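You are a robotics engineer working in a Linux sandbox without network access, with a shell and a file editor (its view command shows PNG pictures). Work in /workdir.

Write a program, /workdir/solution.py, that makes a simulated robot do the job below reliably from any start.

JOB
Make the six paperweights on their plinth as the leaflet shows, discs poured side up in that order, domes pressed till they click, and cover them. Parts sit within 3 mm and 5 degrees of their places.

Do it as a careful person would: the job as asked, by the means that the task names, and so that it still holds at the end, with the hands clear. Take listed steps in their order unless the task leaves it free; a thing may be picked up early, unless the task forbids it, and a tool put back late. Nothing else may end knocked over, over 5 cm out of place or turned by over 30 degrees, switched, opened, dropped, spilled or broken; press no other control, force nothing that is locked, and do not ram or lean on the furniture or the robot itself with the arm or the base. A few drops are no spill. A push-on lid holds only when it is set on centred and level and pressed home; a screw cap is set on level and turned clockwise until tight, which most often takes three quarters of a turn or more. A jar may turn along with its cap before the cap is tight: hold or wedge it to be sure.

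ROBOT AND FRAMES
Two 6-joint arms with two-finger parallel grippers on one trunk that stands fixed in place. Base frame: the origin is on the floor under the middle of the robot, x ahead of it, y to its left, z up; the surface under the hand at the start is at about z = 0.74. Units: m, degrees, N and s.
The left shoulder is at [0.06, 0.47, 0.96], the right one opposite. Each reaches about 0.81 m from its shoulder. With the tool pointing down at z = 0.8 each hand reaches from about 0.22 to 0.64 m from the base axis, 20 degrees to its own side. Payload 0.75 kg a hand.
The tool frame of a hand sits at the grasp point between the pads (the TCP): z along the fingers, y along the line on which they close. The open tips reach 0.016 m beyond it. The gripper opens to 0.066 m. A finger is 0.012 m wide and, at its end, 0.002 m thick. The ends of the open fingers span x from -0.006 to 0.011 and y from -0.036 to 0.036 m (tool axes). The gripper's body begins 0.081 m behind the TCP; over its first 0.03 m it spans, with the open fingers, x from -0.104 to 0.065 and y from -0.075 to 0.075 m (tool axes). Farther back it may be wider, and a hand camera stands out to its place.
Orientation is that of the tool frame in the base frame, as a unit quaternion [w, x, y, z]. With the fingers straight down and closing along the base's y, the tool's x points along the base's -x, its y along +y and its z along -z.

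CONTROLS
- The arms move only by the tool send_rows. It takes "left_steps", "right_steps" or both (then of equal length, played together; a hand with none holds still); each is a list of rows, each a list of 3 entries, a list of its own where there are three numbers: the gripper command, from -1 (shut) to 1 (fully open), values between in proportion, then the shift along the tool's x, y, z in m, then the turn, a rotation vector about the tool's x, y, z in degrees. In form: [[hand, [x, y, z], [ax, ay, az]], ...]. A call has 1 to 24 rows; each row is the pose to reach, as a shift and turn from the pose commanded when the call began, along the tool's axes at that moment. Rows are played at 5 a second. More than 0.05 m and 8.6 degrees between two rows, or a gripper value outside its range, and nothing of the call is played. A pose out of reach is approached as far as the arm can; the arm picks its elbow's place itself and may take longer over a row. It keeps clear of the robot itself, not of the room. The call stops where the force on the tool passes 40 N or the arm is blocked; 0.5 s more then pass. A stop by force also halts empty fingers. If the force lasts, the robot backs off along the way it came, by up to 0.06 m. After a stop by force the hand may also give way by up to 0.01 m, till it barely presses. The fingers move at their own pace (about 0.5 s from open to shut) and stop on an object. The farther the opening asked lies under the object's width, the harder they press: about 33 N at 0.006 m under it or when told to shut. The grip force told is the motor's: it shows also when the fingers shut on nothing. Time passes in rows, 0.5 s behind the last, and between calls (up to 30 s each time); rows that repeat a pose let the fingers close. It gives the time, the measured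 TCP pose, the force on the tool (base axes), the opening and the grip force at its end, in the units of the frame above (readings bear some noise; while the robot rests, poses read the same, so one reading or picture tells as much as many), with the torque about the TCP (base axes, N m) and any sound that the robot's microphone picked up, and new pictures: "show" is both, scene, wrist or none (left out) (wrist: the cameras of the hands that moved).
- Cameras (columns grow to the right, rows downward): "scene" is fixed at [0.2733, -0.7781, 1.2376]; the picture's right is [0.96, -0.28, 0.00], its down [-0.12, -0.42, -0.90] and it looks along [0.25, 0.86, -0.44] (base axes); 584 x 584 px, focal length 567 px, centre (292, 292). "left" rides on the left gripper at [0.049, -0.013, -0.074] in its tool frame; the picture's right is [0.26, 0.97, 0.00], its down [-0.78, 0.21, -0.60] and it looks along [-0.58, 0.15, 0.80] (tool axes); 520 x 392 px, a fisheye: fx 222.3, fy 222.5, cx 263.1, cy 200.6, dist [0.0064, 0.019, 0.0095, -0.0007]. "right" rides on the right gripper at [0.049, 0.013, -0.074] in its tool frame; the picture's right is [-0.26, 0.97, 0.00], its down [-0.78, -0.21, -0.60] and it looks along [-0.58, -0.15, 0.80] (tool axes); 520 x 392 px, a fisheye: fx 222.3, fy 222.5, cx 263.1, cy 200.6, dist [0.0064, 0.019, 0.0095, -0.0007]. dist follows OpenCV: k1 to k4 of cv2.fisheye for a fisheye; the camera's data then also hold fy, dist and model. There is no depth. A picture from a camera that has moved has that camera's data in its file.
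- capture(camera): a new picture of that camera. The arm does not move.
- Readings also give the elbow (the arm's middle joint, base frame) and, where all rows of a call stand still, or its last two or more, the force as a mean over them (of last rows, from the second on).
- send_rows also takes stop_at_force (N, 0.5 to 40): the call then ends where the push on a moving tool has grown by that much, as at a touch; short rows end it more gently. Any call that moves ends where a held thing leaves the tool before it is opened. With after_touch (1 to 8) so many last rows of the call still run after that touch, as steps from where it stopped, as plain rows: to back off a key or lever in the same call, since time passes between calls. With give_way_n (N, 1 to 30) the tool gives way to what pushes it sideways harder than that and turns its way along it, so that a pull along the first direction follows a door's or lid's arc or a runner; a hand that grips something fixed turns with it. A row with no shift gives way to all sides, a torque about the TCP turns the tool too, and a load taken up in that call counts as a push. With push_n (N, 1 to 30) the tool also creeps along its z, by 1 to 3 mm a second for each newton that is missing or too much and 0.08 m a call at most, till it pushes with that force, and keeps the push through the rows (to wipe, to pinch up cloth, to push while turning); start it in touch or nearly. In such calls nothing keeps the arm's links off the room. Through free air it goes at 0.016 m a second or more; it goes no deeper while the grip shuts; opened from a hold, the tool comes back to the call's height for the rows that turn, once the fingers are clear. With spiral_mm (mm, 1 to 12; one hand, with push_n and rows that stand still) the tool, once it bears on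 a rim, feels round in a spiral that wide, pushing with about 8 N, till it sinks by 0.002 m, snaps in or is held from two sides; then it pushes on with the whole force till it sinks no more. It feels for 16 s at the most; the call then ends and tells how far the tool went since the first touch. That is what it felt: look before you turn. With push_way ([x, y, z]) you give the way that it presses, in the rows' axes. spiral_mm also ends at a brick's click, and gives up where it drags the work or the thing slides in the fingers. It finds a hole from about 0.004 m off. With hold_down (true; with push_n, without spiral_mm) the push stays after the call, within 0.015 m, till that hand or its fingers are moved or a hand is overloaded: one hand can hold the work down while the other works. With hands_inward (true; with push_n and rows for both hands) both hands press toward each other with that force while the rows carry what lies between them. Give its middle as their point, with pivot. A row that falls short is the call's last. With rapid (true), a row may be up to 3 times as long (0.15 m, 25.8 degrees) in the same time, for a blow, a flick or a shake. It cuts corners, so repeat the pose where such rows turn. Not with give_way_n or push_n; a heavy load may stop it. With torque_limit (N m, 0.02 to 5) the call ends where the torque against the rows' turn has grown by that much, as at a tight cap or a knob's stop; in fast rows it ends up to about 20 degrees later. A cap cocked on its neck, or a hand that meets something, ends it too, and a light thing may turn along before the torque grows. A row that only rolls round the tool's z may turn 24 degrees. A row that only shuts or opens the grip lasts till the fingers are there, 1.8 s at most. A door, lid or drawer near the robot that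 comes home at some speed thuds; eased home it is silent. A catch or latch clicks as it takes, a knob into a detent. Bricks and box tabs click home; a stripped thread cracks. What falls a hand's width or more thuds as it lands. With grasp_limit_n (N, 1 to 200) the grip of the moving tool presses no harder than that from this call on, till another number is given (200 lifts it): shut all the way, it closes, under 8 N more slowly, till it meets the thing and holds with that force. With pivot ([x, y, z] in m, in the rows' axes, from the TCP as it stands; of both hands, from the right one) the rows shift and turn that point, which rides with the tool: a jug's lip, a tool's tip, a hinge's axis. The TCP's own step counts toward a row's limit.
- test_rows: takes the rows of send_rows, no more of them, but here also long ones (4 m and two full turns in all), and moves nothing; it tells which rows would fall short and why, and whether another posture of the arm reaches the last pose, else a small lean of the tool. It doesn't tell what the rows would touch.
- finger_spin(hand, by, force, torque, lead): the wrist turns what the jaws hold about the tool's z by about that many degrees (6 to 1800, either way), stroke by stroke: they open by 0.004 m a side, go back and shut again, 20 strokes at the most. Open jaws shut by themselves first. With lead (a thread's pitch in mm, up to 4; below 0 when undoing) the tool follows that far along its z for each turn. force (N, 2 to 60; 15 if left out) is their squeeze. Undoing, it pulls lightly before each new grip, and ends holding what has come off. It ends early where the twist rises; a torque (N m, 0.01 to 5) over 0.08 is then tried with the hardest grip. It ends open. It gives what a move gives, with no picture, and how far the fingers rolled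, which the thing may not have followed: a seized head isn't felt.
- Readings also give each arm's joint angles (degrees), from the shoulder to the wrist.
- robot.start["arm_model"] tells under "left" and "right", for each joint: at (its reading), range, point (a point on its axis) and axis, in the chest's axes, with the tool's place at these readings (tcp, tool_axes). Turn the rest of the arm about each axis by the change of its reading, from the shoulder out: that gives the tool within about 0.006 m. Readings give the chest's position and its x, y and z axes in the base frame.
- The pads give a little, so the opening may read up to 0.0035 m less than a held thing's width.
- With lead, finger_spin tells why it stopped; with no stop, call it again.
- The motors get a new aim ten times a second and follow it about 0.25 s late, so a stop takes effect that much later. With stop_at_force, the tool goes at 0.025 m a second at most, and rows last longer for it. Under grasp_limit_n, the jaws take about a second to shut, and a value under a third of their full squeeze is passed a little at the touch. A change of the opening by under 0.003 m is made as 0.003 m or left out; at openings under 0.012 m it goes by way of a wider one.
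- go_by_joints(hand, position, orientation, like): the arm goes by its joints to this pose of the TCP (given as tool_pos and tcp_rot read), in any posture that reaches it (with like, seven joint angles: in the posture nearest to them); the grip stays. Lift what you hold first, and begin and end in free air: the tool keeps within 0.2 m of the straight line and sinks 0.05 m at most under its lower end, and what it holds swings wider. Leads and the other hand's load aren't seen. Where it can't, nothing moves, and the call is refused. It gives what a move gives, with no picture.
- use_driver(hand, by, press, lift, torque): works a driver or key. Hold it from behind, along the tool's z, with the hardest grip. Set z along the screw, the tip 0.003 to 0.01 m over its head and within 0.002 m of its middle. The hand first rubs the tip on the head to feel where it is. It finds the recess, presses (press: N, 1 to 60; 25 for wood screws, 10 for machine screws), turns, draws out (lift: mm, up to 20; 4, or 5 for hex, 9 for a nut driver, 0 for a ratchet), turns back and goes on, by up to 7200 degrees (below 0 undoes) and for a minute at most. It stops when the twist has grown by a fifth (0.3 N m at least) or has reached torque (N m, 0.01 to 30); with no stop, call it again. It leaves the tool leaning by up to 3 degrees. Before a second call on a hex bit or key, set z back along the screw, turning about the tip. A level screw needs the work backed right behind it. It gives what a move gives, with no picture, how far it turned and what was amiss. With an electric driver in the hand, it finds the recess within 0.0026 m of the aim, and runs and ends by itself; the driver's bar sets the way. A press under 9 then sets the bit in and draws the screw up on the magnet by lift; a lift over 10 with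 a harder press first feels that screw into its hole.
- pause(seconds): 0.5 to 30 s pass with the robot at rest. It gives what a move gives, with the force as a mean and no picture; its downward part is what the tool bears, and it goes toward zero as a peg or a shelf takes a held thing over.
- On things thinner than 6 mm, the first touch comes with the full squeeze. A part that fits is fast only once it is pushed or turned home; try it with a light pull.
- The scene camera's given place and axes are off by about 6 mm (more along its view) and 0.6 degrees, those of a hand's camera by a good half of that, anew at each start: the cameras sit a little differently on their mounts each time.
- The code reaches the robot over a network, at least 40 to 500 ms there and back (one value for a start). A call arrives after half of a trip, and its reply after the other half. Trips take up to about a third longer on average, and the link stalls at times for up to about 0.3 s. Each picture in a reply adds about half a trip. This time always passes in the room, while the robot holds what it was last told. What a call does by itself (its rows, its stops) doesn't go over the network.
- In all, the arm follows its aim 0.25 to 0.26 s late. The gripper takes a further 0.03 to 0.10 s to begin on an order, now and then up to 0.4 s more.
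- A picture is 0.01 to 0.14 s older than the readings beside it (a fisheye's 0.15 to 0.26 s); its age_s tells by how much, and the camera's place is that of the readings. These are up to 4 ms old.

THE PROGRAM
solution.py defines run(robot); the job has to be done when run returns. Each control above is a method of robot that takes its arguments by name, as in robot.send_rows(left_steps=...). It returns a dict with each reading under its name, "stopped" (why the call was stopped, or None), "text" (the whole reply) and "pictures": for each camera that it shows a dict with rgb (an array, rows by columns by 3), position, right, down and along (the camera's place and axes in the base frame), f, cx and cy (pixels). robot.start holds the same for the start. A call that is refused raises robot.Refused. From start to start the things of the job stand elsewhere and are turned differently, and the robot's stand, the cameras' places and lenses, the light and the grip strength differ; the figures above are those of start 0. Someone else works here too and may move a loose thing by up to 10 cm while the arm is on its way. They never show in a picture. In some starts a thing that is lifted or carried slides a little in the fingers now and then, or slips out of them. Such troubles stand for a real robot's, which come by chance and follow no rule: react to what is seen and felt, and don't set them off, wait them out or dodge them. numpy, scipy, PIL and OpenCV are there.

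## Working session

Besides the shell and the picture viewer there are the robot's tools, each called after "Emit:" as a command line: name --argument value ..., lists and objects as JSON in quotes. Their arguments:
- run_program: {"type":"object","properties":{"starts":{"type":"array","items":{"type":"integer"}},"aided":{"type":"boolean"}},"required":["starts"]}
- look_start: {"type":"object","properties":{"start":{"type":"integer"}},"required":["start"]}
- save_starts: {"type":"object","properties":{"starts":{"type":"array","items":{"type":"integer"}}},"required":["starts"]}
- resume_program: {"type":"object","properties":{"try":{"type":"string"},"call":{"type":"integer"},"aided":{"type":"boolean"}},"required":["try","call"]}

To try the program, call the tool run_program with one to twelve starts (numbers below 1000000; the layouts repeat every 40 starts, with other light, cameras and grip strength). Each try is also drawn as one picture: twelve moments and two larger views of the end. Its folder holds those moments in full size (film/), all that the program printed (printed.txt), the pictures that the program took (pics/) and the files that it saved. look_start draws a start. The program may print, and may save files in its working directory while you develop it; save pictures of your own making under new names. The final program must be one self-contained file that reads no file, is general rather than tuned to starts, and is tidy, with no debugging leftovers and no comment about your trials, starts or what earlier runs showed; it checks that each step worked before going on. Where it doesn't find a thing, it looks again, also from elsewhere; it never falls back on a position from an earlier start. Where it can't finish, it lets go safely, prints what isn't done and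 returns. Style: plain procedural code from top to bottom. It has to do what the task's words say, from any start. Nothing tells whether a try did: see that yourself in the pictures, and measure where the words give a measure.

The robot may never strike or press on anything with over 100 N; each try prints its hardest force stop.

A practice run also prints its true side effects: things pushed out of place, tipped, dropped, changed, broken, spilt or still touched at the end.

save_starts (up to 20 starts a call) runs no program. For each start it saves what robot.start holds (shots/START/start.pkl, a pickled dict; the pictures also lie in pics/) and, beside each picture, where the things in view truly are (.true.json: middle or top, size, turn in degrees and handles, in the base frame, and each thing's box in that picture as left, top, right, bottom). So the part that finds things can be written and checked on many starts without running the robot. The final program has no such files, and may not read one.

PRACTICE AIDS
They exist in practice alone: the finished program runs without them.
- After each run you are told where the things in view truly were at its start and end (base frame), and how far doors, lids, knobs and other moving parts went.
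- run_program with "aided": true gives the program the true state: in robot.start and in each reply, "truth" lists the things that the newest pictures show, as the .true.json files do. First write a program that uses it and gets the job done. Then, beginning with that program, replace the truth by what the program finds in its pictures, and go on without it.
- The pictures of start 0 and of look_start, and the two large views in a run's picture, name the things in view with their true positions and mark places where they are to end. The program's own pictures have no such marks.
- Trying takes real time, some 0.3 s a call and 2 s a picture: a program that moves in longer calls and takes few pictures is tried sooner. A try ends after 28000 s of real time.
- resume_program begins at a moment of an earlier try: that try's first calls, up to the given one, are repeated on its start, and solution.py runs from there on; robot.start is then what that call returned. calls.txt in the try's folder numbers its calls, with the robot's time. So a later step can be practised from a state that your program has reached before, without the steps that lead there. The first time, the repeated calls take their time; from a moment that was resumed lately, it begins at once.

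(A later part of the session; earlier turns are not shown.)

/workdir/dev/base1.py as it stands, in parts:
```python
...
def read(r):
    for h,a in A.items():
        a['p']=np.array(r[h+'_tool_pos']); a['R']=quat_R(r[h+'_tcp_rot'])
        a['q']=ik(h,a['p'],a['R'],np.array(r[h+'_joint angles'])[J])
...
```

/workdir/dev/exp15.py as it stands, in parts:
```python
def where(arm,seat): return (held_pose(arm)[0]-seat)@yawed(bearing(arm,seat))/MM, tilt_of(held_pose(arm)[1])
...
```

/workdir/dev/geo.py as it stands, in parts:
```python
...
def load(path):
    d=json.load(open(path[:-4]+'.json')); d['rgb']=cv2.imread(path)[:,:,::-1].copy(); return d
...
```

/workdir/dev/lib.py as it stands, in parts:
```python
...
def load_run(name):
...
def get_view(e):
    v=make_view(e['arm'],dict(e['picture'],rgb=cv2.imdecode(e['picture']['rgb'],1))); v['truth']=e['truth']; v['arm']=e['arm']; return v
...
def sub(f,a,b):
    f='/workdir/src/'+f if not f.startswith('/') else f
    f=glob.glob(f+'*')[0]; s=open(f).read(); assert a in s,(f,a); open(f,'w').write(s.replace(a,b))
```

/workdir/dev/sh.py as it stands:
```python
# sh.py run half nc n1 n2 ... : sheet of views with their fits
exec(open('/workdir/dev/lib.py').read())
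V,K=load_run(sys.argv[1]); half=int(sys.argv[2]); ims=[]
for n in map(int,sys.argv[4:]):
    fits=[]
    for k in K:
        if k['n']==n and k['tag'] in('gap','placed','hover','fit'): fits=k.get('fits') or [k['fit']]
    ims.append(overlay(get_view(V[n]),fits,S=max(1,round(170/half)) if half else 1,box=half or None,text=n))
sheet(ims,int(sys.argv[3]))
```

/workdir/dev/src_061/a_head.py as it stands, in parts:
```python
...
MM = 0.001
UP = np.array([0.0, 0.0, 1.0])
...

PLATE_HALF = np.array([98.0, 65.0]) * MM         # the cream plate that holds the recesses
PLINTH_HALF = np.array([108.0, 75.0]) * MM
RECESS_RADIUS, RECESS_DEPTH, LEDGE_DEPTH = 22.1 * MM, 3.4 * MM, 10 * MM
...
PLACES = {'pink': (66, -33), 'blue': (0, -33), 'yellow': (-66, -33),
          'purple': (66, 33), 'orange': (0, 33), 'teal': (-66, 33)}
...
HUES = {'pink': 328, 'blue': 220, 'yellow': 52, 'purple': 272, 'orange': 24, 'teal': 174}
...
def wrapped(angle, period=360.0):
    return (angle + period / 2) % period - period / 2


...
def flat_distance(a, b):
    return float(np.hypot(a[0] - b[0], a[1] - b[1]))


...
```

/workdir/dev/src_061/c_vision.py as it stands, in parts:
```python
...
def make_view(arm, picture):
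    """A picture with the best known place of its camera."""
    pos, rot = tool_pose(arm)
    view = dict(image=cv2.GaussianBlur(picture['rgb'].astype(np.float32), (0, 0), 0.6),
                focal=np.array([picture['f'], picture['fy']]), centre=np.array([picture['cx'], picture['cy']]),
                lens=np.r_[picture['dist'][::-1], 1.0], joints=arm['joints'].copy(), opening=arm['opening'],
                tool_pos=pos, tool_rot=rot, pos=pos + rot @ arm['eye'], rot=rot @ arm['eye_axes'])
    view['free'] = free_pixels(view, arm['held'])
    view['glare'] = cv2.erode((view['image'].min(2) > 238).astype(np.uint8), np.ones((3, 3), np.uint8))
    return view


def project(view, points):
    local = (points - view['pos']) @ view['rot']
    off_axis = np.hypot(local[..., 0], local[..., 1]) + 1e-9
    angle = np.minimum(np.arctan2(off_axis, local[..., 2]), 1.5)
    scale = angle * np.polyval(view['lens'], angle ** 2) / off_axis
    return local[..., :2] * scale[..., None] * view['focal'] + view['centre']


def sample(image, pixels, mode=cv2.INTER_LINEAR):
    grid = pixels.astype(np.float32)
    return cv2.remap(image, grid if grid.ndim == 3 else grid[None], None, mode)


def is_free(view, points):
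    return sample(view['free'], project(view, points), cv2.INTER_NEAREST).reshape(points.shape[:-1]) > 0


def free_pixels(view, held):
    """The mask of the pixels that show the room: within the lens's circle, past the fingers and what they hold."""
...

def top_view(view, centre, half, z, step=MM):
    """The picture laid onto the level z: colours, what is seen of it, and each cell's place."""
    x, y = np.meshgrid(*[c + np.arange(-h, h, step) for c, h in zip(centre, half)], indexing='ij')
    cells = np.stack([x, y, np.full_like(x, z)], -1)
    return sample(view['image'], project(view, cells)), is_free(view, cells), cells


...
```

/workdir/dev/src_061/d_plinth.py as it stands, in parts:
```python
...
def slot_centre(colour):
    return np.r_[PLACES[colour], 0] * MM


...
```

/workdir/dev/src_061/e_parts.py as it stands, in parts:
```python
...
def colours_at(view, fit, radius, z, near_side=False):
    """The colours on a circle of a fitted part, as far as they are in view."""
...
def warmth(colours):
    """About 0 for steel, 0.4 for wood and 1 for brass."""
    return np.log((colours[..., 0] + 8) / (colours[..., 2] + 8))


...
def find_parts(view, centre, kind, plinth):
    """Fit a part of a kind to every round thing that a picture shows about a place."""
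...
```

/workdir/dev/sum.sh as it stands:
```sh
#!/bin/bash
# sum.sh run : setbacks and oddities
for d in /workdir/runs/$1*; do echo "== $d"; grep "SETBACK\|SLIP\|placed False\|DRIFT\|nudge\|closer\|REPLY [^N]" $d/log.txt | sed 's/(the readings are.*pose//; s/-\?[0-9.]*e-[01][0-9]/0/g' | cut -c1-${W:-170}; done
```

View /workdir/v/a.png

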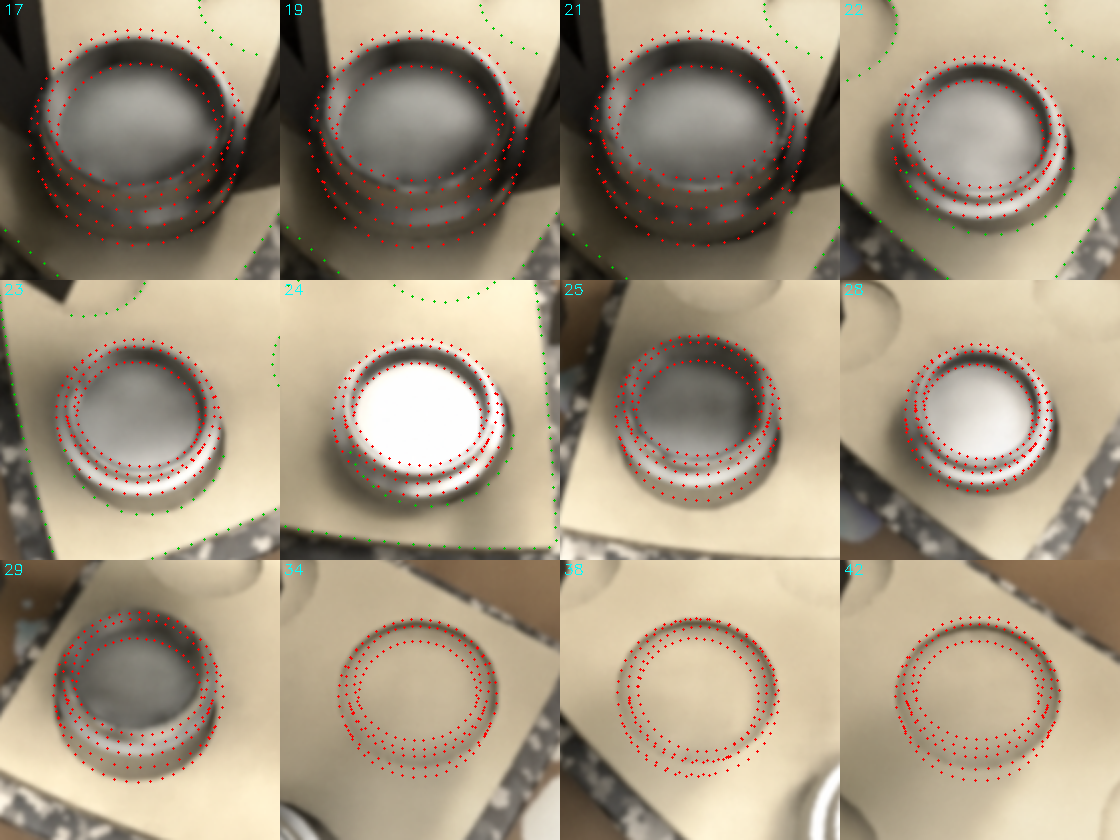

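```bash
cd /workdir; awk '/===== disc pink/{f=1} f' runs/061_start168/log.txt | grep -v "   miss" | cut -c1-230 | sed 's/(the readings are from after the stop); the commanded pose is now the measured one//g' | awk 'NR<=22 || /disc purple/{g=g+(/disc purple/)} NR<=22 || g' | head -90;  bash dev/sum.sh 061_start16[6-9] 2>&1 | cut -c1-150 | grep -v closer; bash dev/sum.sh 061_start17 | grep -v closer
```

```text
c169 v63 ===== disc pink
c170 v64 survey pink ((blue [561.0 -226.4 754.7] 0.738) (yellow [560.8 -289.1 758.3] 0.68) (teal [506.0 -352.6 755.7] 0.749) (pink [503.4 -227.6 752.8] 0.659) (pink [504.0 -290.7 756.8] 0.627) (pink [464.7 -57.4 753.9] 0.43) (oran
c171 v65 hover pink  0.709 68 [0.53 -1.12 2.70] [503.9 -228.7 755.5] tilt 0.588 (-4.13e-16 -0) 0.0944
c174 v65 shut [1.02 0.16 -0.67] 28.1 plan [1.85 -0.16 21.0]
c175 v66    held 0.712 69 [1.60 -0.59 20.6] tilt [-0.05 12.3 0.00]
c175 v66    plinth 0.75 145 [-0.22 1.57 -0.80] tilt 0.302
c175 v66    foot 0.482 115 [-0.77 1.02 0.00]
c175 v66 gap disc pink [2.06 -0.54 31.5]
c176 v66 start 10.0 (0.0489 8.0) [3.86 -0.48 15.5]
c179 v67    held 0.65 69 [2.06 -0.42 19.9] tilt [-0.11 7.31 -0.01]
c179 v67    plinth 0.752 118 [-0.23 0.23 0.06] tilt 0.635
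c179 v67    foot 0.604 56 [-0.87 0.86 0.00]
c179 v67 gap disc pink [0.69 0.20 7.07]
c179 v67 stroke 1 along -0.687 off 0.716 depth 2.8 tilt 7.3
c182 v68    plinth 0.771 209 [0.20 0.28 -0.47] tilt 0.408
c182 v68 placed True disc pink purple (0.861 44 [-0.04 -0.18 0.12] 0) (0.874 44 [0.35 -0.51 1.10] 1.4)
c182 v68    foot 0.523 148 [-0.83 1.00 0.00]
c183 v69    plinth 0.788 243 [-0.55 0.28 -0.02] tilt 0.195
c183 v69 placed True disc pink purple (0.855 44 [-0.21 -0.41 0.06] 0) (0.843 44 [0.30 -0.49 0.77] 1.5)
c183 v69    foot 0.406 148 [-0.61 1.06 0.00]
c184 v70    plinth 0.792 205 [0.97 -1.03 0.02] tilt 0.617
c184 v70 placed True disc pink purple (0.856 44 [0.10 -0.38 0.17] 0) (0.858 44 [0.31 -0.97 1.22] 1.8)
c250 v90 ===== disc purple
c251 v91 survey purple ((teal [506.0 -353.3 754.6] 0.695) (pink [464.1 -59.7 756.3] 0.394) (orange [564.3 -351.8 754.5] 0.64) (orange [559.5 -222.0 749.4] 0.319) (orange [502.4 -223.7 748.9] 0.305) (orange [377.3 -103.9 750.7] 0.4
c252 v92 survey purple ((orange [566.1 -357.6 749.7] 0.639) (orange [560.7 -224.4 751.5] 0.325) (pink [716.6 -125.8 749.8] 0.525) (orange [562.7 -291.6 747.9] 0.266) (orange [650.5 -360.7 753.1] 0.387) (orange [498.6 -230.5 752.9]
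c253 v93 survey purple ((teal [507.7 -349.1 745.7] 0.784) (orange [560.5 -350.4 756.5] 0.64) (orange [499.2 -231.3 752.5] 0.423) (orange [557.8 -221.4 751.7] 0.383) (orange [503.1 -285.1 749.0] 0.338) (orange [630.9 -480.5 750.6] 
c254 v94 survey purple ((teal [506.2 -350.5 754.7] 0.777) (orange [371.1 -102.6 750.9] 0.499) (pink [271.9 -75.7 770.2] 0.448) (orange [339.2 -81.3 769.3] 0.439) (orange [337.2 -98.0 743.8] 0.448) (orange [505.3 -226.1 753.0] 0.35
c255 v95 survey purple ((pink [465.9 -49.5 755.3] 0.488) (orange [340.2 71.6 760.8] 0.485) (teal [404.2 -20.3 747.4] 0.53) (orange [564.6 -222.1 747.8] 0.397) (yellow [272.6 69.8 770.1] 0.624) (orange [504.6 -222.5 748.7] 0.337) (
c256 v96 survey purple ((pink [722.0 -119.7 748.1] 0.486) (orange [568.2 -226.9 741.3] 0.343) (yellow [789.3 19.9 752.2] 0.283) (orange [790.7 -84.9 755.1] 0.441) (orange [634.0 -223.3 751.9] 0.297) (orange [637.8 -206.3 750.1] 0.
c257 v97 survey purple ((orange [344.5 0.43 764.9] 0.613) (pink [459.4 -46.8 750.3] 0.447) (blue [274.7 4.33 766.2] 0.633) (pink [271.3 -57.5 775.2] 0.606) (teal [386.3 -31.0 766.9] 0.524) (pink [282.0 -72.8 775.3] 0.445) (orange 
c258 v98 survey purple ((teal [507.4 -347.6 751.1] 0.819) (pink [258.9 -297.0 748.6] 0.44) (orange [535.8 -351.7 753.7] 0.334) (yellow [522.7 -295.7 754.6] 0.364) (yellow [521.2 -387.5 752.8] 0.318))
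c259 v99 survey purple ((teal [506.8 -352.5 754.2] 0.713) (orange [565.4 -351.0 754.1] 0.648) (orange [501.9 -224.9 748.5] 0.336) (orange [558.4 -287.2 749.2] 0.425) (orange [508.4 -287.1 737.1] 0.348) (orange [654.5 -392.6 753.7]
c260 v100 survey purple ((orange [713.2 -130.2 751.3] 0.466) (orange [562.6 -225.4 747.7] 0.371) (orange [499.7 -229.1 746.8] 0.309) (orange [559.7 -291.1 753.8] 0.276) (pink [804.0 -54.8 750.7] 0.521) (orange [657.0 -324.4 752.7]
c261 v101 survey purple ((teal [503.5 -351.4 756.5] 0.681) (orange [563.2 -349.7 754.0] 0.658) (orange [624.3 -207.3 751.3] 0.378) (orange [624.0 -475.6 753.3] 0.364) (orange [551.7 -227.6 754.1] 0.319) (orange [482.2 -389.4 754.6
c262 v102 survey purple ((teal [507.8 -350.4 753.8] 0.777) (orange [552.1 -343.8 753.3] 0.437) (pink [456.2 -64.5 756.0] 0.535) (orange [566.1 -349.0 754.1] 0.61) (orange [554.7 -288.0 750.8] 0.397) (orange [496.2 -285.5 753.1] 0.
c263 v103 survey purple ((pink [465.6 -49.4 756.6] 0.531) (orange [345.4 -0.90 767.6] 0.597) (teal [405.2 -21.7 747.8] 0.432) (pink [272.8 -64.4 764.0] 0.509) (blue [275.0 0.87 771.1] 0.601) (orange [380.5 -97.2 773.5] 0.365) (ora
c264 v104 survey purple ((pink [718.4 -118.6 748.2] 0.44) (pink [473.0 -51.6 747.3] 0.418) (teal [415.6 -28.2 755.0] 0.393) (orange [784.6 -84.8 754.3] 0.359) (orange [720.4 -143.4 754.6] 0.285) (orange [766.3 -213.6 752.7] 0.331)
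c265 v105 survey purple ((yellow [276.7 69.1 768.9] 0.554) (pink [457.0 -46.0 749.7] 0.413) (blue [277.2 3.89 772.1] 0.63) (orange [346.8 -61.7 763.1] 0.468) (orange [341.6 66.7 767.7] 0.555) (orange [346.8 4.97 761.4] 0.392) (pin
c266 v106 survey purple ((pink [259.6 -295.4 747.0] 0.489) (teal [509.2 -347.0 751.0] 0.758) (orange [490.8 -287.8 753.0] 0.299) (yellow [517.1 -295.3 757.2] 0.343) (orange [537.0 -341.2 752.3] 0.428))
== /workdir/runs/061_start166
c313 v103 REPLY stopped in row 5 (left hand): the held thing left the tool; the commanded pose is now the measured one (stopped in row 5 (left hand): 
c313 v103 SLIP [583.8 359.6 832.8]
== /workdir/runs/061_start167
c127 v47 SETBACK the setting needs another grip
== /workdir/runs/061_start168
c125 v47 SETBACK the setting was not gripped
c137 v53 SETBACK the setting was not gripped
c145 v56 SETBACK the setting needs another grip
c198 v76 placed False disc pink pink (0.431 44 [-1.07 -2.09 -0.07] 0) (0.732 44 [0.13 0.77 6.54] 1.8)
c199 v77 placed False disc pink pink (0.328 44 [0.16 0.36 -0.04] 0) (0.713 44 [-0.25 0.57 6.37] 2.3)
c203 v77 nudge [0.26 -1.21 0.00] [0.25 -0.34 0.03] [0.78 0.11 2.85]
c204 v77 nudge [0.26 -1.21 0.00] [0.30 -3.04 0.01] [0.68 -2.76 2.88]
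c206 v78 placed False disc pink pink (0.443 44 [0.29 -0.34 0.22] 0) (0.672 44 [-2.12 1.99 6.45] 1.5)
c210 v78 nudge [-1.08 -3.16 0.00] [-0.36 -2.92 -0.06] [-0.08 -1.97 2.81]
c211 v78 nudge [-1.08 -3.16 0.00] [-1.54 -6.23 -0.16] [-1.40 -5.53 2.76]
c213 v79 placed False disc pink pink (0.455 44 [0.54 -0.42 -0.11] 0) (0.717 44 [-2.68 -1.95 6.72] 0.839)
c218 v79 nudge [2.86 -3.56 0.00] [2.69 -1.03 0.27] [2.59 -1.26 3.12]
c219 v79 nudge [2.86 -3.56 0.00] [3.50 -2.65 0.20] [3.37 -2.96 3.07]
c220 v79 nudge [2.86 -3.56 0.00] [4.99 -4.90 -0.18] [4.74 -5.31 2.72]
== /workdir/runs/061_start169
c75 v26 REPLY stopped in row 5 (left hand): the held thing left the tool; the commanded pose is now the measured one (stopped in row 5 (left hand): th
c75 v26 SLIP [519.4 244.0 835.3]
== /workdir/runs/061_start170
c94 v36 SETBACK the setting is not where it was seen
== /workdir/runs/061_start171
```

```bash
cd /workdir; cat > /tmp/t5.py <<'E'
exec(open('/workdir/dev/lib.py').read())
from multiprocessing import Pool
def one(d):
    name=os.path.basename(d); V,K=load_run(name); out={}; want=None
    for k in K:
        if k['tag']=='state': want=(k['kind'],k['colour'])
        if want and want[0]=='disc' and k['tag'] in('hover','placed'):
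            f=k.get('fit') or k['fits'][0]
            if 'tone' in f and f['quality']>0.55: out.setdefault((want[1],k['tag']),[]).append(f['tone'])
    return name,out
ds=[d for d in sorted(glob.glob('/workdir/runs/0[4-6]?_start*')) if os.path.exists(d+'/views.pkl')]
R={}
with Pool(2) as p:
    for name,o in p.imap(one,ds):
        if len(o)>=6: R[name]=o
pickle.dump(R,open('/tmp/hues.pkl','wb'))
for name,o in R.items():
    print(name,' | '.join('%s %s/%s'%(c[:2],*[('%.0f'%o[(c,t)][0][0] if (c,t) in o else '-') for t in('hover','placed')]) for c in HUES))
E
time python3 /tmp/t5.py
```

```text
050_start59 pi 340/333 | bl 220/221 | ye 51/49 | pu 282/274 | or 26/23 | te 173/174
050_start81 pi 336/337 | bl 220/219 | ye 54/48 | pu 277/277 | or 24/23 | te 171/172
050_start82 pi 334/334 | bl 221/220 | ye 48/48 | pu 277/276 | or 25/24 | te 173/174
050_start83 pi 336/336 | bl 218/220 | ye 48/47 | pu 278/278 | or 24/24 | te 172/172
050_start85 pi 333/333 | bl 218/218 | ye 52/53 | pu 273/274 | or 24/25 | te 172/172
050_start92 pi 330/332 | bl 219/220 | ye 53/51 | pu 272/271 | or 26/25 | te 175/175
050_start94 pi 332/332 | bl 220/220 | ye 54/50 | pu 273/274 | or 25/25 | te 175/175
051_start80 pi 339/337 | bl 217/219 | ye 51/48 | pu 278/279 | or 27/26 | te 169/168
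051_start84 pi 338/335 | bl 218/219 | ye 50/50 | pu 272/271 | or 25/25 | te 169/172
051_start86 pi 328/326 | bl 219/220 | ye 52/53 | pu 262/264 | or 25/27 | te 178/178
051_start87 pi 327/327 | bl 219/220 | ye 53/52 | pu 264/266 | or 27/26 | te 178/178
051_start88 pi 332/333 | bl 219/221 | ye 50/49 | pu 270/271 | or 24/24 | te 176/176
051_start89 pi 328/328 | bl 220/220 | ye 52/52 | pu 265/267 | or 27/27 | te 178/178
051_start90 pi 327/327 | bl 221/221 | ye 49/50 | pu 266/267 | or 23/24 | te 180/179
051_start91 pi 326/327 | bl 220/220 | ye 51/53 | pu 265/265 | or 27/25 | te 179/179
051_start93 pi 331/331 | bl 219/220 | ye 50/50 | pu 271/271 | or 25/25 | te 175/175
051_start95 pi 334/334 | bl 220/219 | ye 48/49 | pu 274/274 | or 26/25 | te 173/174
051_start96 pi 335/333 | bl 220/220 | ye 49/49 | pu 275/276 | or 26/25 | te 173/174
051_start97 pi 334/331 | bl 220/219 | ye 49/49 | pu 273/275 | or 26/25 | te 175/175
054_start120 pi 335/335 | bl 219/220 | ye 45/47 | pu 277/277 | or 24/24 | te 172/173
054_start121 pi 335/337 | bl 219/219 | ye 48/47 | pu 280/279 | or 24/24 | te 171/172
054_start122 pi 330/330 | bl 219/221 | ye 51/49 | pu 270/271 | or 25/25 | te 177/176
054_start123 pi 333/335 | bl 220/220 | ye 50/49 | pu 273/274 | or 24/25 | te 173/173
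054_start124 pi 342/340 | bl 219/219 | ye 47/46 | pu 287/287 | or 23/24 | te 165/167
054_start125 pi 330/330 | bl 220/221 | ye 49/49 | pu 269/270 | or 23/25 | te 178/178
054_start126 pi 334/336 | bl 218/218 | ye 50/50 | pu 278/278 | or 27/25 | te 171/172
054_start127 pi 329/329 | bl 218/220 | ye 53/52 | pu 268/269 | or 29/27 | te 176/177
054_start128 pi 339/335 | bl 220/220 | ye 47/48 | pu 276/276 | or 23/24 | te 170/172
054_start129 pi 334/332 | bl 219/220 | ye 49/50 | pu 269/- | or -/- | te -/-
054_start98 pi 337/337 | bl 219/220 | ye 48/48 | pu 280/277 | or 24/25 | te 171/171
054_start99 pi 330/331 | bl 220/220 | ye 50/50 | pu 270/271 | or 27/25 | te 175/176
057_start129 pi 333/332 | bl 219/220 | ye 50/50 | pu 269/271 | or 26/25 | te 174/175
057_start130 pi 330/331 | bl 220/220 | ye 50/50 | pu 270/270 | or 26/25 | te 176/176
057_start131 pi 335/335 | bl 220/220 | ye 51/48 | pu 276/276 | or 21/24 | te 174/174
057_start132 pi 335/336 | bl 218/219 | ye 49/50 | pu -/- | or -/- | te -/-
057_start133 pi 334/330 | bl 221/221 | ye 50/49 | pu 270/271 | or 25/24 | te 177/176
057_start134 pi 338/337 | bl 220/220 | ye 48/49 | pu 276/277 | or 25/24 | te 171/172
057_start135 pi 334/333 | bl 219/219 | ye 51/50 | pu 271/272 | or 25/26 | te 173/174
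057_start136 pi 337/335 | bl 220/219 | ye 47/48 | pu 276/276 | or 25/25 | te 172/173
057_start137 pi 329/329 | bl 219/220 | ye 51/52 | pu 264/265 | or 26/25 | te 177/177
057_start138 pi 338/339 | bl 219/220 | ye 45/45 | pu 280/284 | or 23/23 | te 171/172
057_start139 pi 338/335 | bl 220/220 | ye 46/47 | pu 278/277 | or 25/24 | te 172/172
057_start162 pi 332/334 | bl 220/220 | ye 50/49 | pu 273/274 | or 27/24 | te 175/174
061_start160 pi 335/333 | bl 219/221 | ye 49/48 | pu 274/275 | or 25/23 | te 174/174
061_start161 pi 337/336 | bl 221/219 | ye 46/46 | pu 277/278 | or 23/24 | te 172/172
061_start162 pi 332/334 | bl 220/220 | ye 50/49 | pu 273/274 | or 26/25 | te 174/175
061_start163 pi 331/331 | bl 219/219 | ye 51/51 | pu 268/270 | or 26/26 | te 175/175
061_start164 pi 338/338 | bl 219/219 | ye 49/46 | pu 284/285 | or 25/24 | te 169/170
061_start166 pi 336/336 | bl 219/218 | ye 49/48 | pu 280/280 | or 25/25 | te 171/171
061_start167 pi 329/330 | bl 220/221 | ye 51/50 | pu 267/268 | or 24/24 | te 178/177
061_start168 pi 307/289 | bl 220/220 | ye 51/46 | pu -/- | or -/- | te -/-
061_start169 pi 332/331 | bl 221/220 | ye 48/49 | pu 271/271 | or 23/24 | te 176/177
061_start170 pi 338/338 | bl 220/221 | ye 46/46 | pu 279/279 | or 25/23 | te 172/173
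061_start171 pi 332/331 | bl 220/220 | ye 50/51 | pu 267/268 | or 24/25 | te 175/176
real	0m7.:00s
user	0m1.711s
sys	0m4.583s
```

```bash
cd /workdir; python3 dev/sh.py 061_start168 0 2 64 65 68 76
```

```text
(no output)
```

View /workdir/v/a.png

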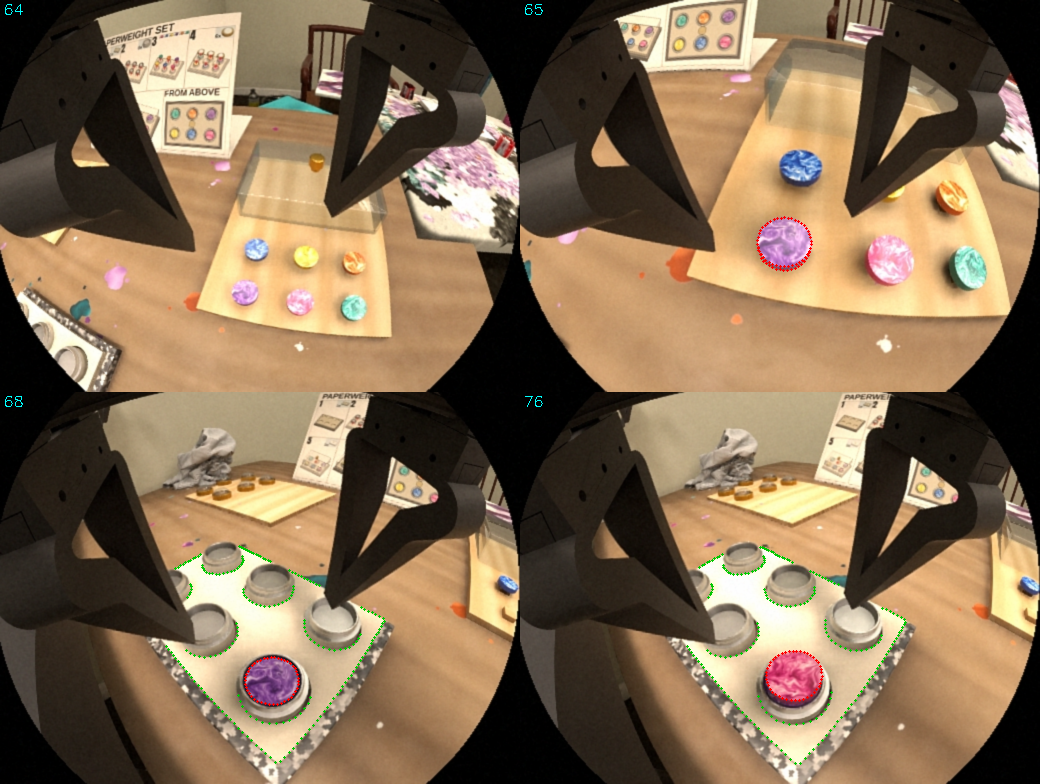

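```bash
cd /workdir; cat > /tmp/t6.py <<'E'
exec(open('/workdir/dev/lib.py').read())
from multiprocessing import Pool
def cols(view,fit):
    return np.vstack([colours_at(view, fit, radius, 7) for radius in (5, 9, 12.5)] + [colours_at(view, fit, 15, 4.5, True)])
def finger(view):
    m=np.zeros(view['free'].shape,np.uint8); cv2.circle(m,tuple(int(c) for c in view['centre']),215,1,-1)
    m=cv2.erode(m&(view['free']==0),np.ones((15,15),np.uint8))>0
    c=view['image'][m]; c=c[c.mean(1)<np.percentile(c.mean(1),85)]
    return c.mean(0)
def one(d):
    name=os.path.basename(d); V,K=load_run(name); out=[]; want=None; where={}; first=None; plate=[]
    for k in K:
        if k['tag']=='state':
            want=(k['kind'],k['colour'])
            if want[0]=='disc' and first is None: first=k['n']+1
        if want and want[0]=='disc' and k['tag'] in('hover','placed'):
            f=k.get('fit') or k['fits'][0]
            if 'tone' in f and f['quality']>0.55:
                c=want[1]
                if name=='061_start168' and c=='pink' and k['n']<72: c='purple'
                v=get_view(V[k['n']]); out.append((c,k['tag'],k['n'],cols(v,f),finger(v)))
                if k['tag']=='hover': where.setdefault(c,f['pos'])
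                else:
                    p=k['fits'][1]; pts=np.array([[x,y,0] for x in(-33,33,-92,92) for y in(-56,0,56)])*MM@p['rot'].T+p['pos']
                    plate+=list(sample(v['image'],project(v,pts))[0][is_free(v,pts)])
    if first is not None and first in V:
        v=get_view(V[first])
        for f in find_parts(v,np.array([0.5,-0.26]),'disc',v['arm']['plinth']):
            for c,p in where.items():
                if flat_distance(p,f['pos'])<0.015: out.append((c,'survey',first,cols(v,f),finger(v)))
    return name,out,np.array(plate)
ds=[d for d in sorted(glob.glob('/workdir/runs/0[5-6]?_start*')) if os.path.exists(d+'/views.pkl')]
R={}
with Pool(2) as p:
    for name,o,pl in p.imap(one,ds):
        if len(o)>=6: R[name]=(o,pl)
pickle.dump(R,open('/tmp/hues.pkl','wb'))
E
time OMP_NUM_THREADS=1 OPENBLAS_NUM_THREADS=1 python3 /tmp/t6.py
cat > /tmp/t7.py <<'E'
exec(open('/workdir/dev/lib.py').read())
R=pickle.load(open('/tmp/hues.pkl','rb'))
def hue(colours,ref=None,pct=70):
    if ref is not None: colours=colours/(ref/ref.max()); colours=colours*min(1,255/colours.max())
    h, s, _ = cv2.cvtColor(np.float32(np.clip(colours[None], 0, 255) / 255), cv2.COLOR_RGB2HSV)[0].T
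    vivid = s >= np.percentile(s, pct); m=(s*np.exp(1j*np.radians(h)))[vivid].mean(); return np.degrees(np.angle(m))%360
for mode in ('raw','finger','finger^.5','plate'):
    print(mode)
    for c in HUES:
        line=''
        for tag in('survey','hover','placed'):
            hs=[]
            for name,(o,pl) in R.items():
                ok=pl[(pl.max(1)<250)&(pl.min(1)>90)] if len(pl) else pl
                pr=np.median(ok/ok.mean(1,keepdims=True),0)/[1.08,1.02,0.9] if len(ok)>3 else np.ones(3)
                for cc,t,n,col,fg in o:
                    if cc==c and t==tag: hs.append(HUES[c]+wrapped(hue(col,{'raw':None,'finger':fg+3,'finger^.5':(fg+3)**.5,'plate':pr}[mode])-HUES[c]))
            line+=' %s n%d %s'%(tag,len(hs),np.round(np.percentile(hs,[0,5,50,95,100])).astype(int))
        print('  %-7s'%c,line)
for name in list(R)[::6]+['061_start168']: print(name,np.mean([x[4] for x in R[name][0]],0))
E
python3 /tmp/t7.py
```

```text
raw
  pink     survey n55 [320 323 331 338 351] hover n69 [326 328 335 342 347] placed n58 [326 327 334 340 342]
  blue     survey n53 [208 214 218 220 220] hover n54 [217 218 220 221 221] placed n55 [218 218 220 221 221]
  yellow   survey n53 [44 46 52 59 61] hover n56 [45 46 50 53 54] placed n54 [45 46 49 52 53]
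  purple   survey n53 [265 266 275 285 307] hover n88 [262 265 272 280 307] placed n55 [264 266 274 287 292]
  orange   survey n51 [23 24 27 31 35] hover n53 [21 23 25 27 29] placed n51 [23 23 25 26 27]
  teal     survey n51 [165 169 174 179 180] hover n52 [165 169 174 178 180] placed n51 [167 170 174 178 179]
finger
  pink     survey n55 [239 286 302 314 315] hover n69 [288 294 302 308 315] placed n58 [298 305 313 318 319]
  blue     survey n53 [215 218 221 222 223] hover n54 [222 222 223 224 224] placed n55 [222 222 223 224 224]
  yellow   survey n53 [ 55  58  66 161 210] hover n56 [55 56 58 67 76] placed n54 [ 53  53  55  57 216]
  purple   survey n53 [247 250 259 261 262] hover n88 [249 251 254 258 259] placed n55 [253 255 257 260 261]
  orange   survey n51 [18 23 26 32 39] hover n53 [23 24 27 29 30] placed n51 [24 25 27 28 29]
  teal     survey n51 [186 187 190 194 197] hover n52 [188 189 191 193 195] placed n51 [186 187 189 190 191]
finger^.5
  pink     survey n55 [299 308 320 323 325] hover n69 [315 318 322 326 327] placed n58 [319 321 325 328 330]
  blue     survey n53 [212 216 219 221 221] hover n54 [220 221 221 222 222] placed n55 [220 221 222 222 223]
  yellow   survey n53 [51 51 58 64 66] hover n56 [50 51 54 59 60] placed n54 [ 50  51  52  54 208]
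  purple   survey n53 [254 258 265 268 268] hover n88 [257 258 261 266 269] placed n55 [260 261 265 268 270]
  orange   survey n51 [24 24 27 31 37] hover n53 [23 24 26 28 30] placed n51 [23 25 26 27 28]
  teal     survey n51 [180 181 183 186 188] hover n52 [180 181 183 186 186] placed n51 [179 180 182 184 184]
plate
  pink     survey n55 [321 328 333 339 353] hover n69 [332 333 335 342 344] placed n58 [330 333 334 337 339]
  blue     survey n53 [208 215 218 220 220] hover n54 [218 219 220 221 221] placed n55 [219 219 220 221 221]
  yellow   survey n53 [45 46 49 54 58] hover n56 [46 46 48 52 57] placed n54 [47 47 48 49 51]
  purple   survey n53 [272 273 276 282 290] hover n88 [273 273 275 281 292] placed n55 [273 274 275 279 282]
  orange   survey n51 [23 24 26 30 35] hover n53 [22 23 25 26 27] placed n51 [22 23 24 25 25]
  teal     survey n51 [167 172 174 175 177] hover n52 [169 170 173 174 174] placed n51 [171 172 174 175 175]
050_start59 [50.03 43.97 36.79]
050_start92 [43.07 39.1  32.61]
051_start88 [33.74 29.86 24.32]
051_start96 [46.24 40.39 32.94]
054_start124 [38.39 30.91 21.3 ]
054_start98 [32.18 28.02 21.38]
057_start133 [43.   38.09 32.58]
057_start139 [44.47 37.75 30.31]
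061_start164 [40.06 32.09 23.27]
061_start171 [34.05 31.33 25.73]
061_start168 [45.07 35.59 25.77]
real	0m30.746s
user	0m50.427s
sys	0m3.629s
```

```bash
cd /workdir; cat > /tmp/t7.py <<'E'
exec(open('/workdir/dev/lib.py').read())
R=pickle.load(open('/tmp/hues.pkl','rb'))
def hue(colours,ref=None,pct=70):
    if ref is not None: colours=colours/(ref/ref.max()); colours=colours*min(1,255/colours.max())
    h, s, _ = cv2.cvtColor(np.float32(np.clip(colours[None], 0, 255) / 255), cv2.COLOR_RGB2HSV)[0].T
    vivid = s >= np.percentile(s, pct); m=(s*np.exp(1j*np.radians(h)))[vivid].mean(); return np.degrees(np.angle(m))%360
F=np.array([x[4]/x[4][1] for name in R for x in R[name][0]]); print(np.percentile(F,[0,5,50,95,100],axis=0)); nom=np.median(F,0)
print('within start',np.mean([np.std([x[4]/x[4][1] for x in R[name][0]],0) for name in R],0)*100)
for power in (0.7,1.0):
    print(power)
    for c in HUES:
        line=''
        for tag in('survey','hover','placed'):
            hs=[]
            for name,(o,pl) in R.items():
                for cc,t,n,col,fg in o:
                    if cc==c and t==tag: hs.append(HUES[c]+wrapped(hue(col,(fg/nom)**power)-HUES[c]))
            line+=' %s n%d %s'%(tag,len(hs),np.round(np.percentile(hs,[0,5,50,95,100])).astype(int))
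        print('  %-7s'%c,line)
E
python3 /tmp/t7.py; grep -n "backdrop" src/*.py
```

```text
[[1.02 1.   0.67]
 [1.05 1.   0.74]
 [1.13 1.   0.81]
 [1.25 1.   0.88]
 [1.29 1.   0.91]]
within start [1.49 0.   1.68]
0.7
  pink     survey n55 [325 327 333 339 352] hover n69 [329 330 332 337 341] placed n58 [331 332 334 335 337]
  blue     survey n53 [204 213 217 219 220] hover n54 [218 219 220 221 221] placed n55 [219 219 220 220 221]
  yellow   survey n53 [47 48 51 56 58] hover n56 [47 48 50 54 57] placed n54 [47 48 49 50 54]
  purple   survey n53 [271 272 277 280 282] hover n88 [267 268 271 274 282] placed n55 [272 272 274 277 278]
  orange   survey n51 [24 24 27 31 35] hover n53 [22 23 25 27 28] placed n51 [23 24 25 26 26]
  teal     survey n51 [168 171 172 174 176] hover n52 [172 173 175 176 177] placed n51 [172 173 174 176 177]
1.0
  pink     survey n55 [322 325 335 341 358] hover n69 [325 327 332 336 342] placed n58 [326 329 334 337 337]
  blue     survey n53 [202 213 217 219 221] hover n54 [218 219 220 221 221] placed n55 [218 219 220 221 221]
  yellow   survey n53 [46 47 50 57 60] hover n56 [47 48 50 55 60] placed n54 [46 47 49 51 59]
  purple   survey n53 [269 270 278 284 292] hover n88 [264 267 270 276 282] placed n55 [268 269 274 278 279]
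  orange   survey n51 [23 24 26 32 35] hover n53 [23 23 25 27 28] placed n51 [23 24 25 26 26]
  teal     survey n51 [163 169 172 175 180] hover n52 [171 172 175 178 180] placed n51 [171 171 175 178 179]
src/b_kin.py:18:    arm['backdrop'] = make_view(arm, picture)['image']
src/d_plinth.py:131:    arm['backdrop'] = np.maximum(arm['backdrop'], view['image'])      # the fingers stay dark in all pictures
src/d_plinth.py:135:                         arm['backdrop'], faint=10.0, tries=20000, masked=False)
```

```bash
cd /workdir; python3 - <<'E'
exec(open('/workdir/dev/lib.py').read())
sub('c_','''    view['glare'] =''','''    view['cast'] = colour_cast(view)
    view['glare'] =''')
sub('c_','''def top_view(''','''def colour_cast(view):
    """The tint of the light and the camera, as gains on red, green and blue. It shows on the grey fingers."""
    middle = cv2.circle(np.zeros_like(view['free']), tuple(int(c) for c in view['centre']), 215, 1, -1)
    fingers = view['image'][cv2.erode(middle & (free_pixels(view, None) == 0), np.ones((15, 15), np.uint8)) > 0]
    colour = fingers[fingers.mean(1) < np.percentile(fingers.mean(1), 85)].mean(0)
    return np.float32(colour / colour[1] / FINGER_COLOUR) ** 0.7


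def top_view(''')
sub('a_','''
PLATE_HALF =''','''FINGER_COLOUR = np.array([1.13, 1.0, 0.81])      # in a picture without a cast

PLATE_HALF =''')
E
cat > /tmp/t8.py <<'E'
exec(open('/workdir/dev/lib.py').read())
from multiprocessing import Pool
def feats(view,fit):
    return dict(ring=np.vstack([colours_at(view, fit, 20, 11.5), colours_at(view, fit, 21.3, 8, True)]),
       middle=np.vstack([colours_at(view, fit, r, 15) for r in (7, 13)]), cast=view['cast'],
       around=colours_at(view,fit,26,3.4),
       knob=np.vstack([colours_at(view, fit, 9, 12)] + [colours_at(view, fit, 11, z, True) for z in (3, 8)]))
def one(d):
    name=os.path.basename(d); V,K=load_run(name); out=[]; want=None
    for k in K:
        if k['tag']=='state': want=(k['kind'],k['colour']); made=k['job']['made']
        if want and want[0]!='disc' and k['tag'] in('hover','placed'):
            f=k.get('fit') or k['fits'][0]
            v=get_view(V[k['n']])
            if f['quality']>0.4 and not f.get('upturned') and not (name=='061_start165' and k['n']>29): out.append((f['kind']+' '+k['tag'],name,k['n'],feats(v,f)))
            if k['tag']=='placed' and want[0]=='setting':
                p=k['fits'][1]
                for c in PLACES:
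                    if c not in made and c!=want[1]:
                        out.append(('empty',name,k['n'],feats(v,dict(pos=p['pos']+p['rot']@slot_centre(c)-9*MM*UP,rot=np.eye(3)))))
    return out
ds=[d for d in sorted(glob.glob('/workdir/runs/0[5-6]?_start*')) if os.path.exists(d+'/views.pkl')]
with Pool(2) as p: R=sum(p.map(one,ds),[])
pickle.dump(R,open('/tmp/tones.pkl','wb'))
E
time OMP_NUM_THREADS=1 OPENBLAS_NUM_THREADS=1 python3 /tmp/t8.py
cat > /tmp/t9.py <<'E'
exec(open('/workdir/dev/lib.py').read())
R=pickle.load(open('/tmp/tones.pkl','rb'))
P=lambda x:np.round(np.percentile(x,[0,1,5,50,95,99,100]),2)
for bal in (0,1):
  print('balanced',bal)
  for tag in sorted({r[0] for r in R}):
    fs=[{k:(v/r[3]['cast']**bal) for k,v in r[3].items()} for r in R if r[0]==tag and min(len(r[3]['ring']),len(r[3]['middle']))>=16]
    if tag.startswith('knob'): print(tag,len(fs),P([np.percentile(warmth(f['knob']),75) for f in fs])); continue
    print('%-15s'%tag,len(fs),'mid',P([np.median(warmth(f['middle'])) for f in fs]),'yel',P([np.percentile(1-(f['ring'][:,2]+8)/(f['ring'][:,1]+8),70) for f in fs]))
    if 'dome' in tag: print('      ring-mid',P([np.percentile(warmth(f['ring']),70)-np.median(warmth(f['middle'])) for f in fs]))
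    else: print('      around-mid',P([np.median(warmth(f['around']))-np.median(warmth(f['middle'])) for f in fs if len(f['around'])>5]),'bright',P([np.log(np.median(f['around'].mean(1))/np.median(f['ring'].mean(1))) for f in fs if len(f['around'])>5]))
E
python3 /tmp/t9.py
```

```text
balanced 0
dome hover      362 mid [-0.15 -0.13 -0.02  0.09  0.22  0.23  0.26] yel [0.48 0.5  0.52 0.57 0.62 0.64 0.76]
      ring-mid [0.84 0.87 0.91 0.99 1.15 1.25 1.65]
dome placed     306 mid [-0.53 -0.42 -0.33 -0.04  0.34  0.37  0.44] yel [0.38 0.39 0.41 0.49 0.54 0.56 0.57]
      ring-mid [0.38 0.48 0.51 0.9  1.19 1.29 1.31]
empty           607 mid [-0.13 -0.08  0.02  0.14  0.25  0.28  0.31] yel [0.   0.02 0.05 0.12 0.19 0.22 0.22]
      around-mid [-0.08 -0.05 -0.02  0.    0.05  0.09  0.13] bright [-0.15 -0.1  -0.04  0.08  0.5   0.59  0.65]
knob hover 68 [0.95 0.96 1.   1.36 1.6  1.62 1.62]
setting hover   379 mid [-0.27 -0.22 -0.14 -0.02  0.09  0.17  0.21] yel [-0.02 -0.01  0.02  0.08  0.16  0.2   0.27]
      around-mid [0.09 0.23 0.34 0.41 0.48 0.5  0.51] bright [-0.78 -0.67 -0.45 -0.05  0.12  0.17  0.22]
setting placed  333 mid [-0.19 -0.17 -0.12 -0.01  0.08  0.1   0.11] yel [-0.03 -0.01 -0.    0.05  0.1   0.12  0.13]
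      around-mid [-0.03  0.05  0.12  0.16  0.18  0.2   0.25] bright [-0.07 -0.03  0.01  0.18  0.34  0.42  0.43]
balanced 1
dome hover      362 mid [-0.06 -0.05  0.    0.09  0.15  0.17  0.18] yel [0.49 0.52 0.53 0.57 0.61 0.63 0.75]
      ring-mid [0.84 0.87 0.91 1.   1.16 1.25 1.66]
dome placed     306 mid [-0.34 -0.32 -0.29 -0.03  0.3   0.34  0.37] yel [0.37 0.41 0.43 0.49 0.54 0.57 0.58]
      ring-mid [0.38 0.48 0.51 0.9  1.19 1.28 1.31]
empty           607 mid [-0.09 -0.01  0.05  0.16  0.19  0.21  0.22] yel [-0.01  0.05  0.07  0.12  0.17  0.18  0.19]
      around-mid [-0.08 -0.05 -0.02  0.    0.05  0.09  0.13] bright [-0.15 -0.1  -0.04  0.08  0.5   0.59  0.65]
knob hover 68 [1.03 1.05 1.08 1.34 1.57 1.6  1.61]
setting hover   379 mid [-0.16 -0.13 -0.1  -0.06  0.04  0.11  0.16] yel [-0.03 -0.02  0.01  0.06  0.12  0.17  0.24]
      around-mid [0.09 0.22 0.34 0.41 0.48 0.5  0.51] bright [-0.79 -0.67 -0.46 -0.05  0.11  0.16  0.22]
setting placed  333 mid [-0.09 -0.08 -0.04 -0.    0.04  0.11  0.18] yel [0.02 0.02 0.03 0.05 0.07 0.09 0.1 ]
      around-mid [-0.03  0.04  0.12  0.16  0.18  0.2   0.25] bright [-0.07 -0.03  0.01  0.18  0.34  0.42  0.43]
real	0m19.024s
user	0m30.458s
sys	0m2.243s
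```

```bash
cd /workdir; cat > /tmp/t9.py <<'E'
exec(open('/workdir/dev/lib.py').read())
R=pickle.load(open('/tmp/tones.pkl','rb'))
P=lambda x:np.round(np.percentile(x,[0,1,5,50,95,99,100]),2)
for tag in ('empty','setting placed','setting hover'):
    rs=[r for r in R if r[0]==tag and min(len(r[3]['ring']),len(r[3]['middle']))>=16 and len(r[3]['around'])>5]
    dw=np.array([np.median(warmth(r[3]['around']))-np.median(warmth(r[3]['middle'])) for r in rs])
    db=np.array([np.log(np.median(r[3]['around'].mean(1))/np.median(r[3]['middle'].mean(1))) for r in rs])
    sat=np.array([np.median(r[3]['middle'].min(1)) for r in rs])
    print(tag,len(rs),P(db))
    for a,b in((0.07,0.12),(0.08,0.2),(0.09,0.3),(0.1,0.3)): print('   bare',a,b,((abs(dw)<a)&(abs(db)<b)).sum())
    if tag!='empty':
        for r,w,b,s in zip(rs,dw,db,sat):
            if w<0.1: print('      ',r[1],r[2],'%.2f %.2f %.0f'%(w,b,s))
    else:
        for r,w,b,s in zip(rs,dw,db,sat):
            if abs(w)>0.08 or abs(b)>0.2: print('      ',r[1],r[2],'%.2f %.2f %.0f'%(w,b,s))
E
python3 /tmp/t9.py
```

```text
empty 607 [-0.23 -0.19 -0.14 -0.01  0.08  0.12  0.15]
   bare 0.07 0.12 547
   bare 0.08 0.2 591
   bare 0.09 0.3 600
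   bare 0.1 0.3 602
       050_start80 21 0.13 -0.13 238
       050_start80 21 0.09 -0.05 236
       050_start80 38 0.11 -0.13 219
       051_start80 20 0.12 -0.11 238
       051_start80 36 0.09 -0.13 217
       054_start120 19 0.03 -0.21 211
       054_start121 35 -0.08 0.05 204
       057_start162 18 0.08 -0.16 242
       057_start162 35 0.09 -0.15 243
       061_start160 19 0.11 -0.19 192
       061_start160 19 0.09 -0.10 185
       061_start160 51 0.09 -0.20 197
       061_start162 18 0.12 -0.14 251
       061_start162 18 0.01 -0.22 203
       061_start162 35 0.09 -0.15 242
       061_start165 22 0.06 -0.23 195
setting placed 333 [-0.47 -0.34 -0.3  -0.15 -0.01  0.05  0.19]
   bare 0.07 0.12 1
   bare 0.08 0.2 2
   bare 0.09 0.3 9
   bare 0.1 0.3 10
       051_start91 46 0.06 -0.08 254
       054_start122 30 0.07 -0.08 254
       054_start122 36 0.10 -0.12 251
       054_start122 42 0.09 -0.13 252
       061_start171 19 0.01 -0.24 228
       061_start171 24 0.05 -0.22 220
       061_start171 29 0.02 -0.21 226
       061_start171 34 0.05 -0.29 220
       061_start171 39 0.05 -0.25 219
       061_start171 45 -0.03 -0.21 238
setting hover 379 [-1.05 -0.84 -0.66 -0.24  0.03  0.11  0.34]
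   bare 0.07 0.12 0
   bare 0.08 0.2 0
   bare 0.09 0.3 0
   bare 0.1 0.3 0
       061_start168 53 0.09 -0.60 178
```

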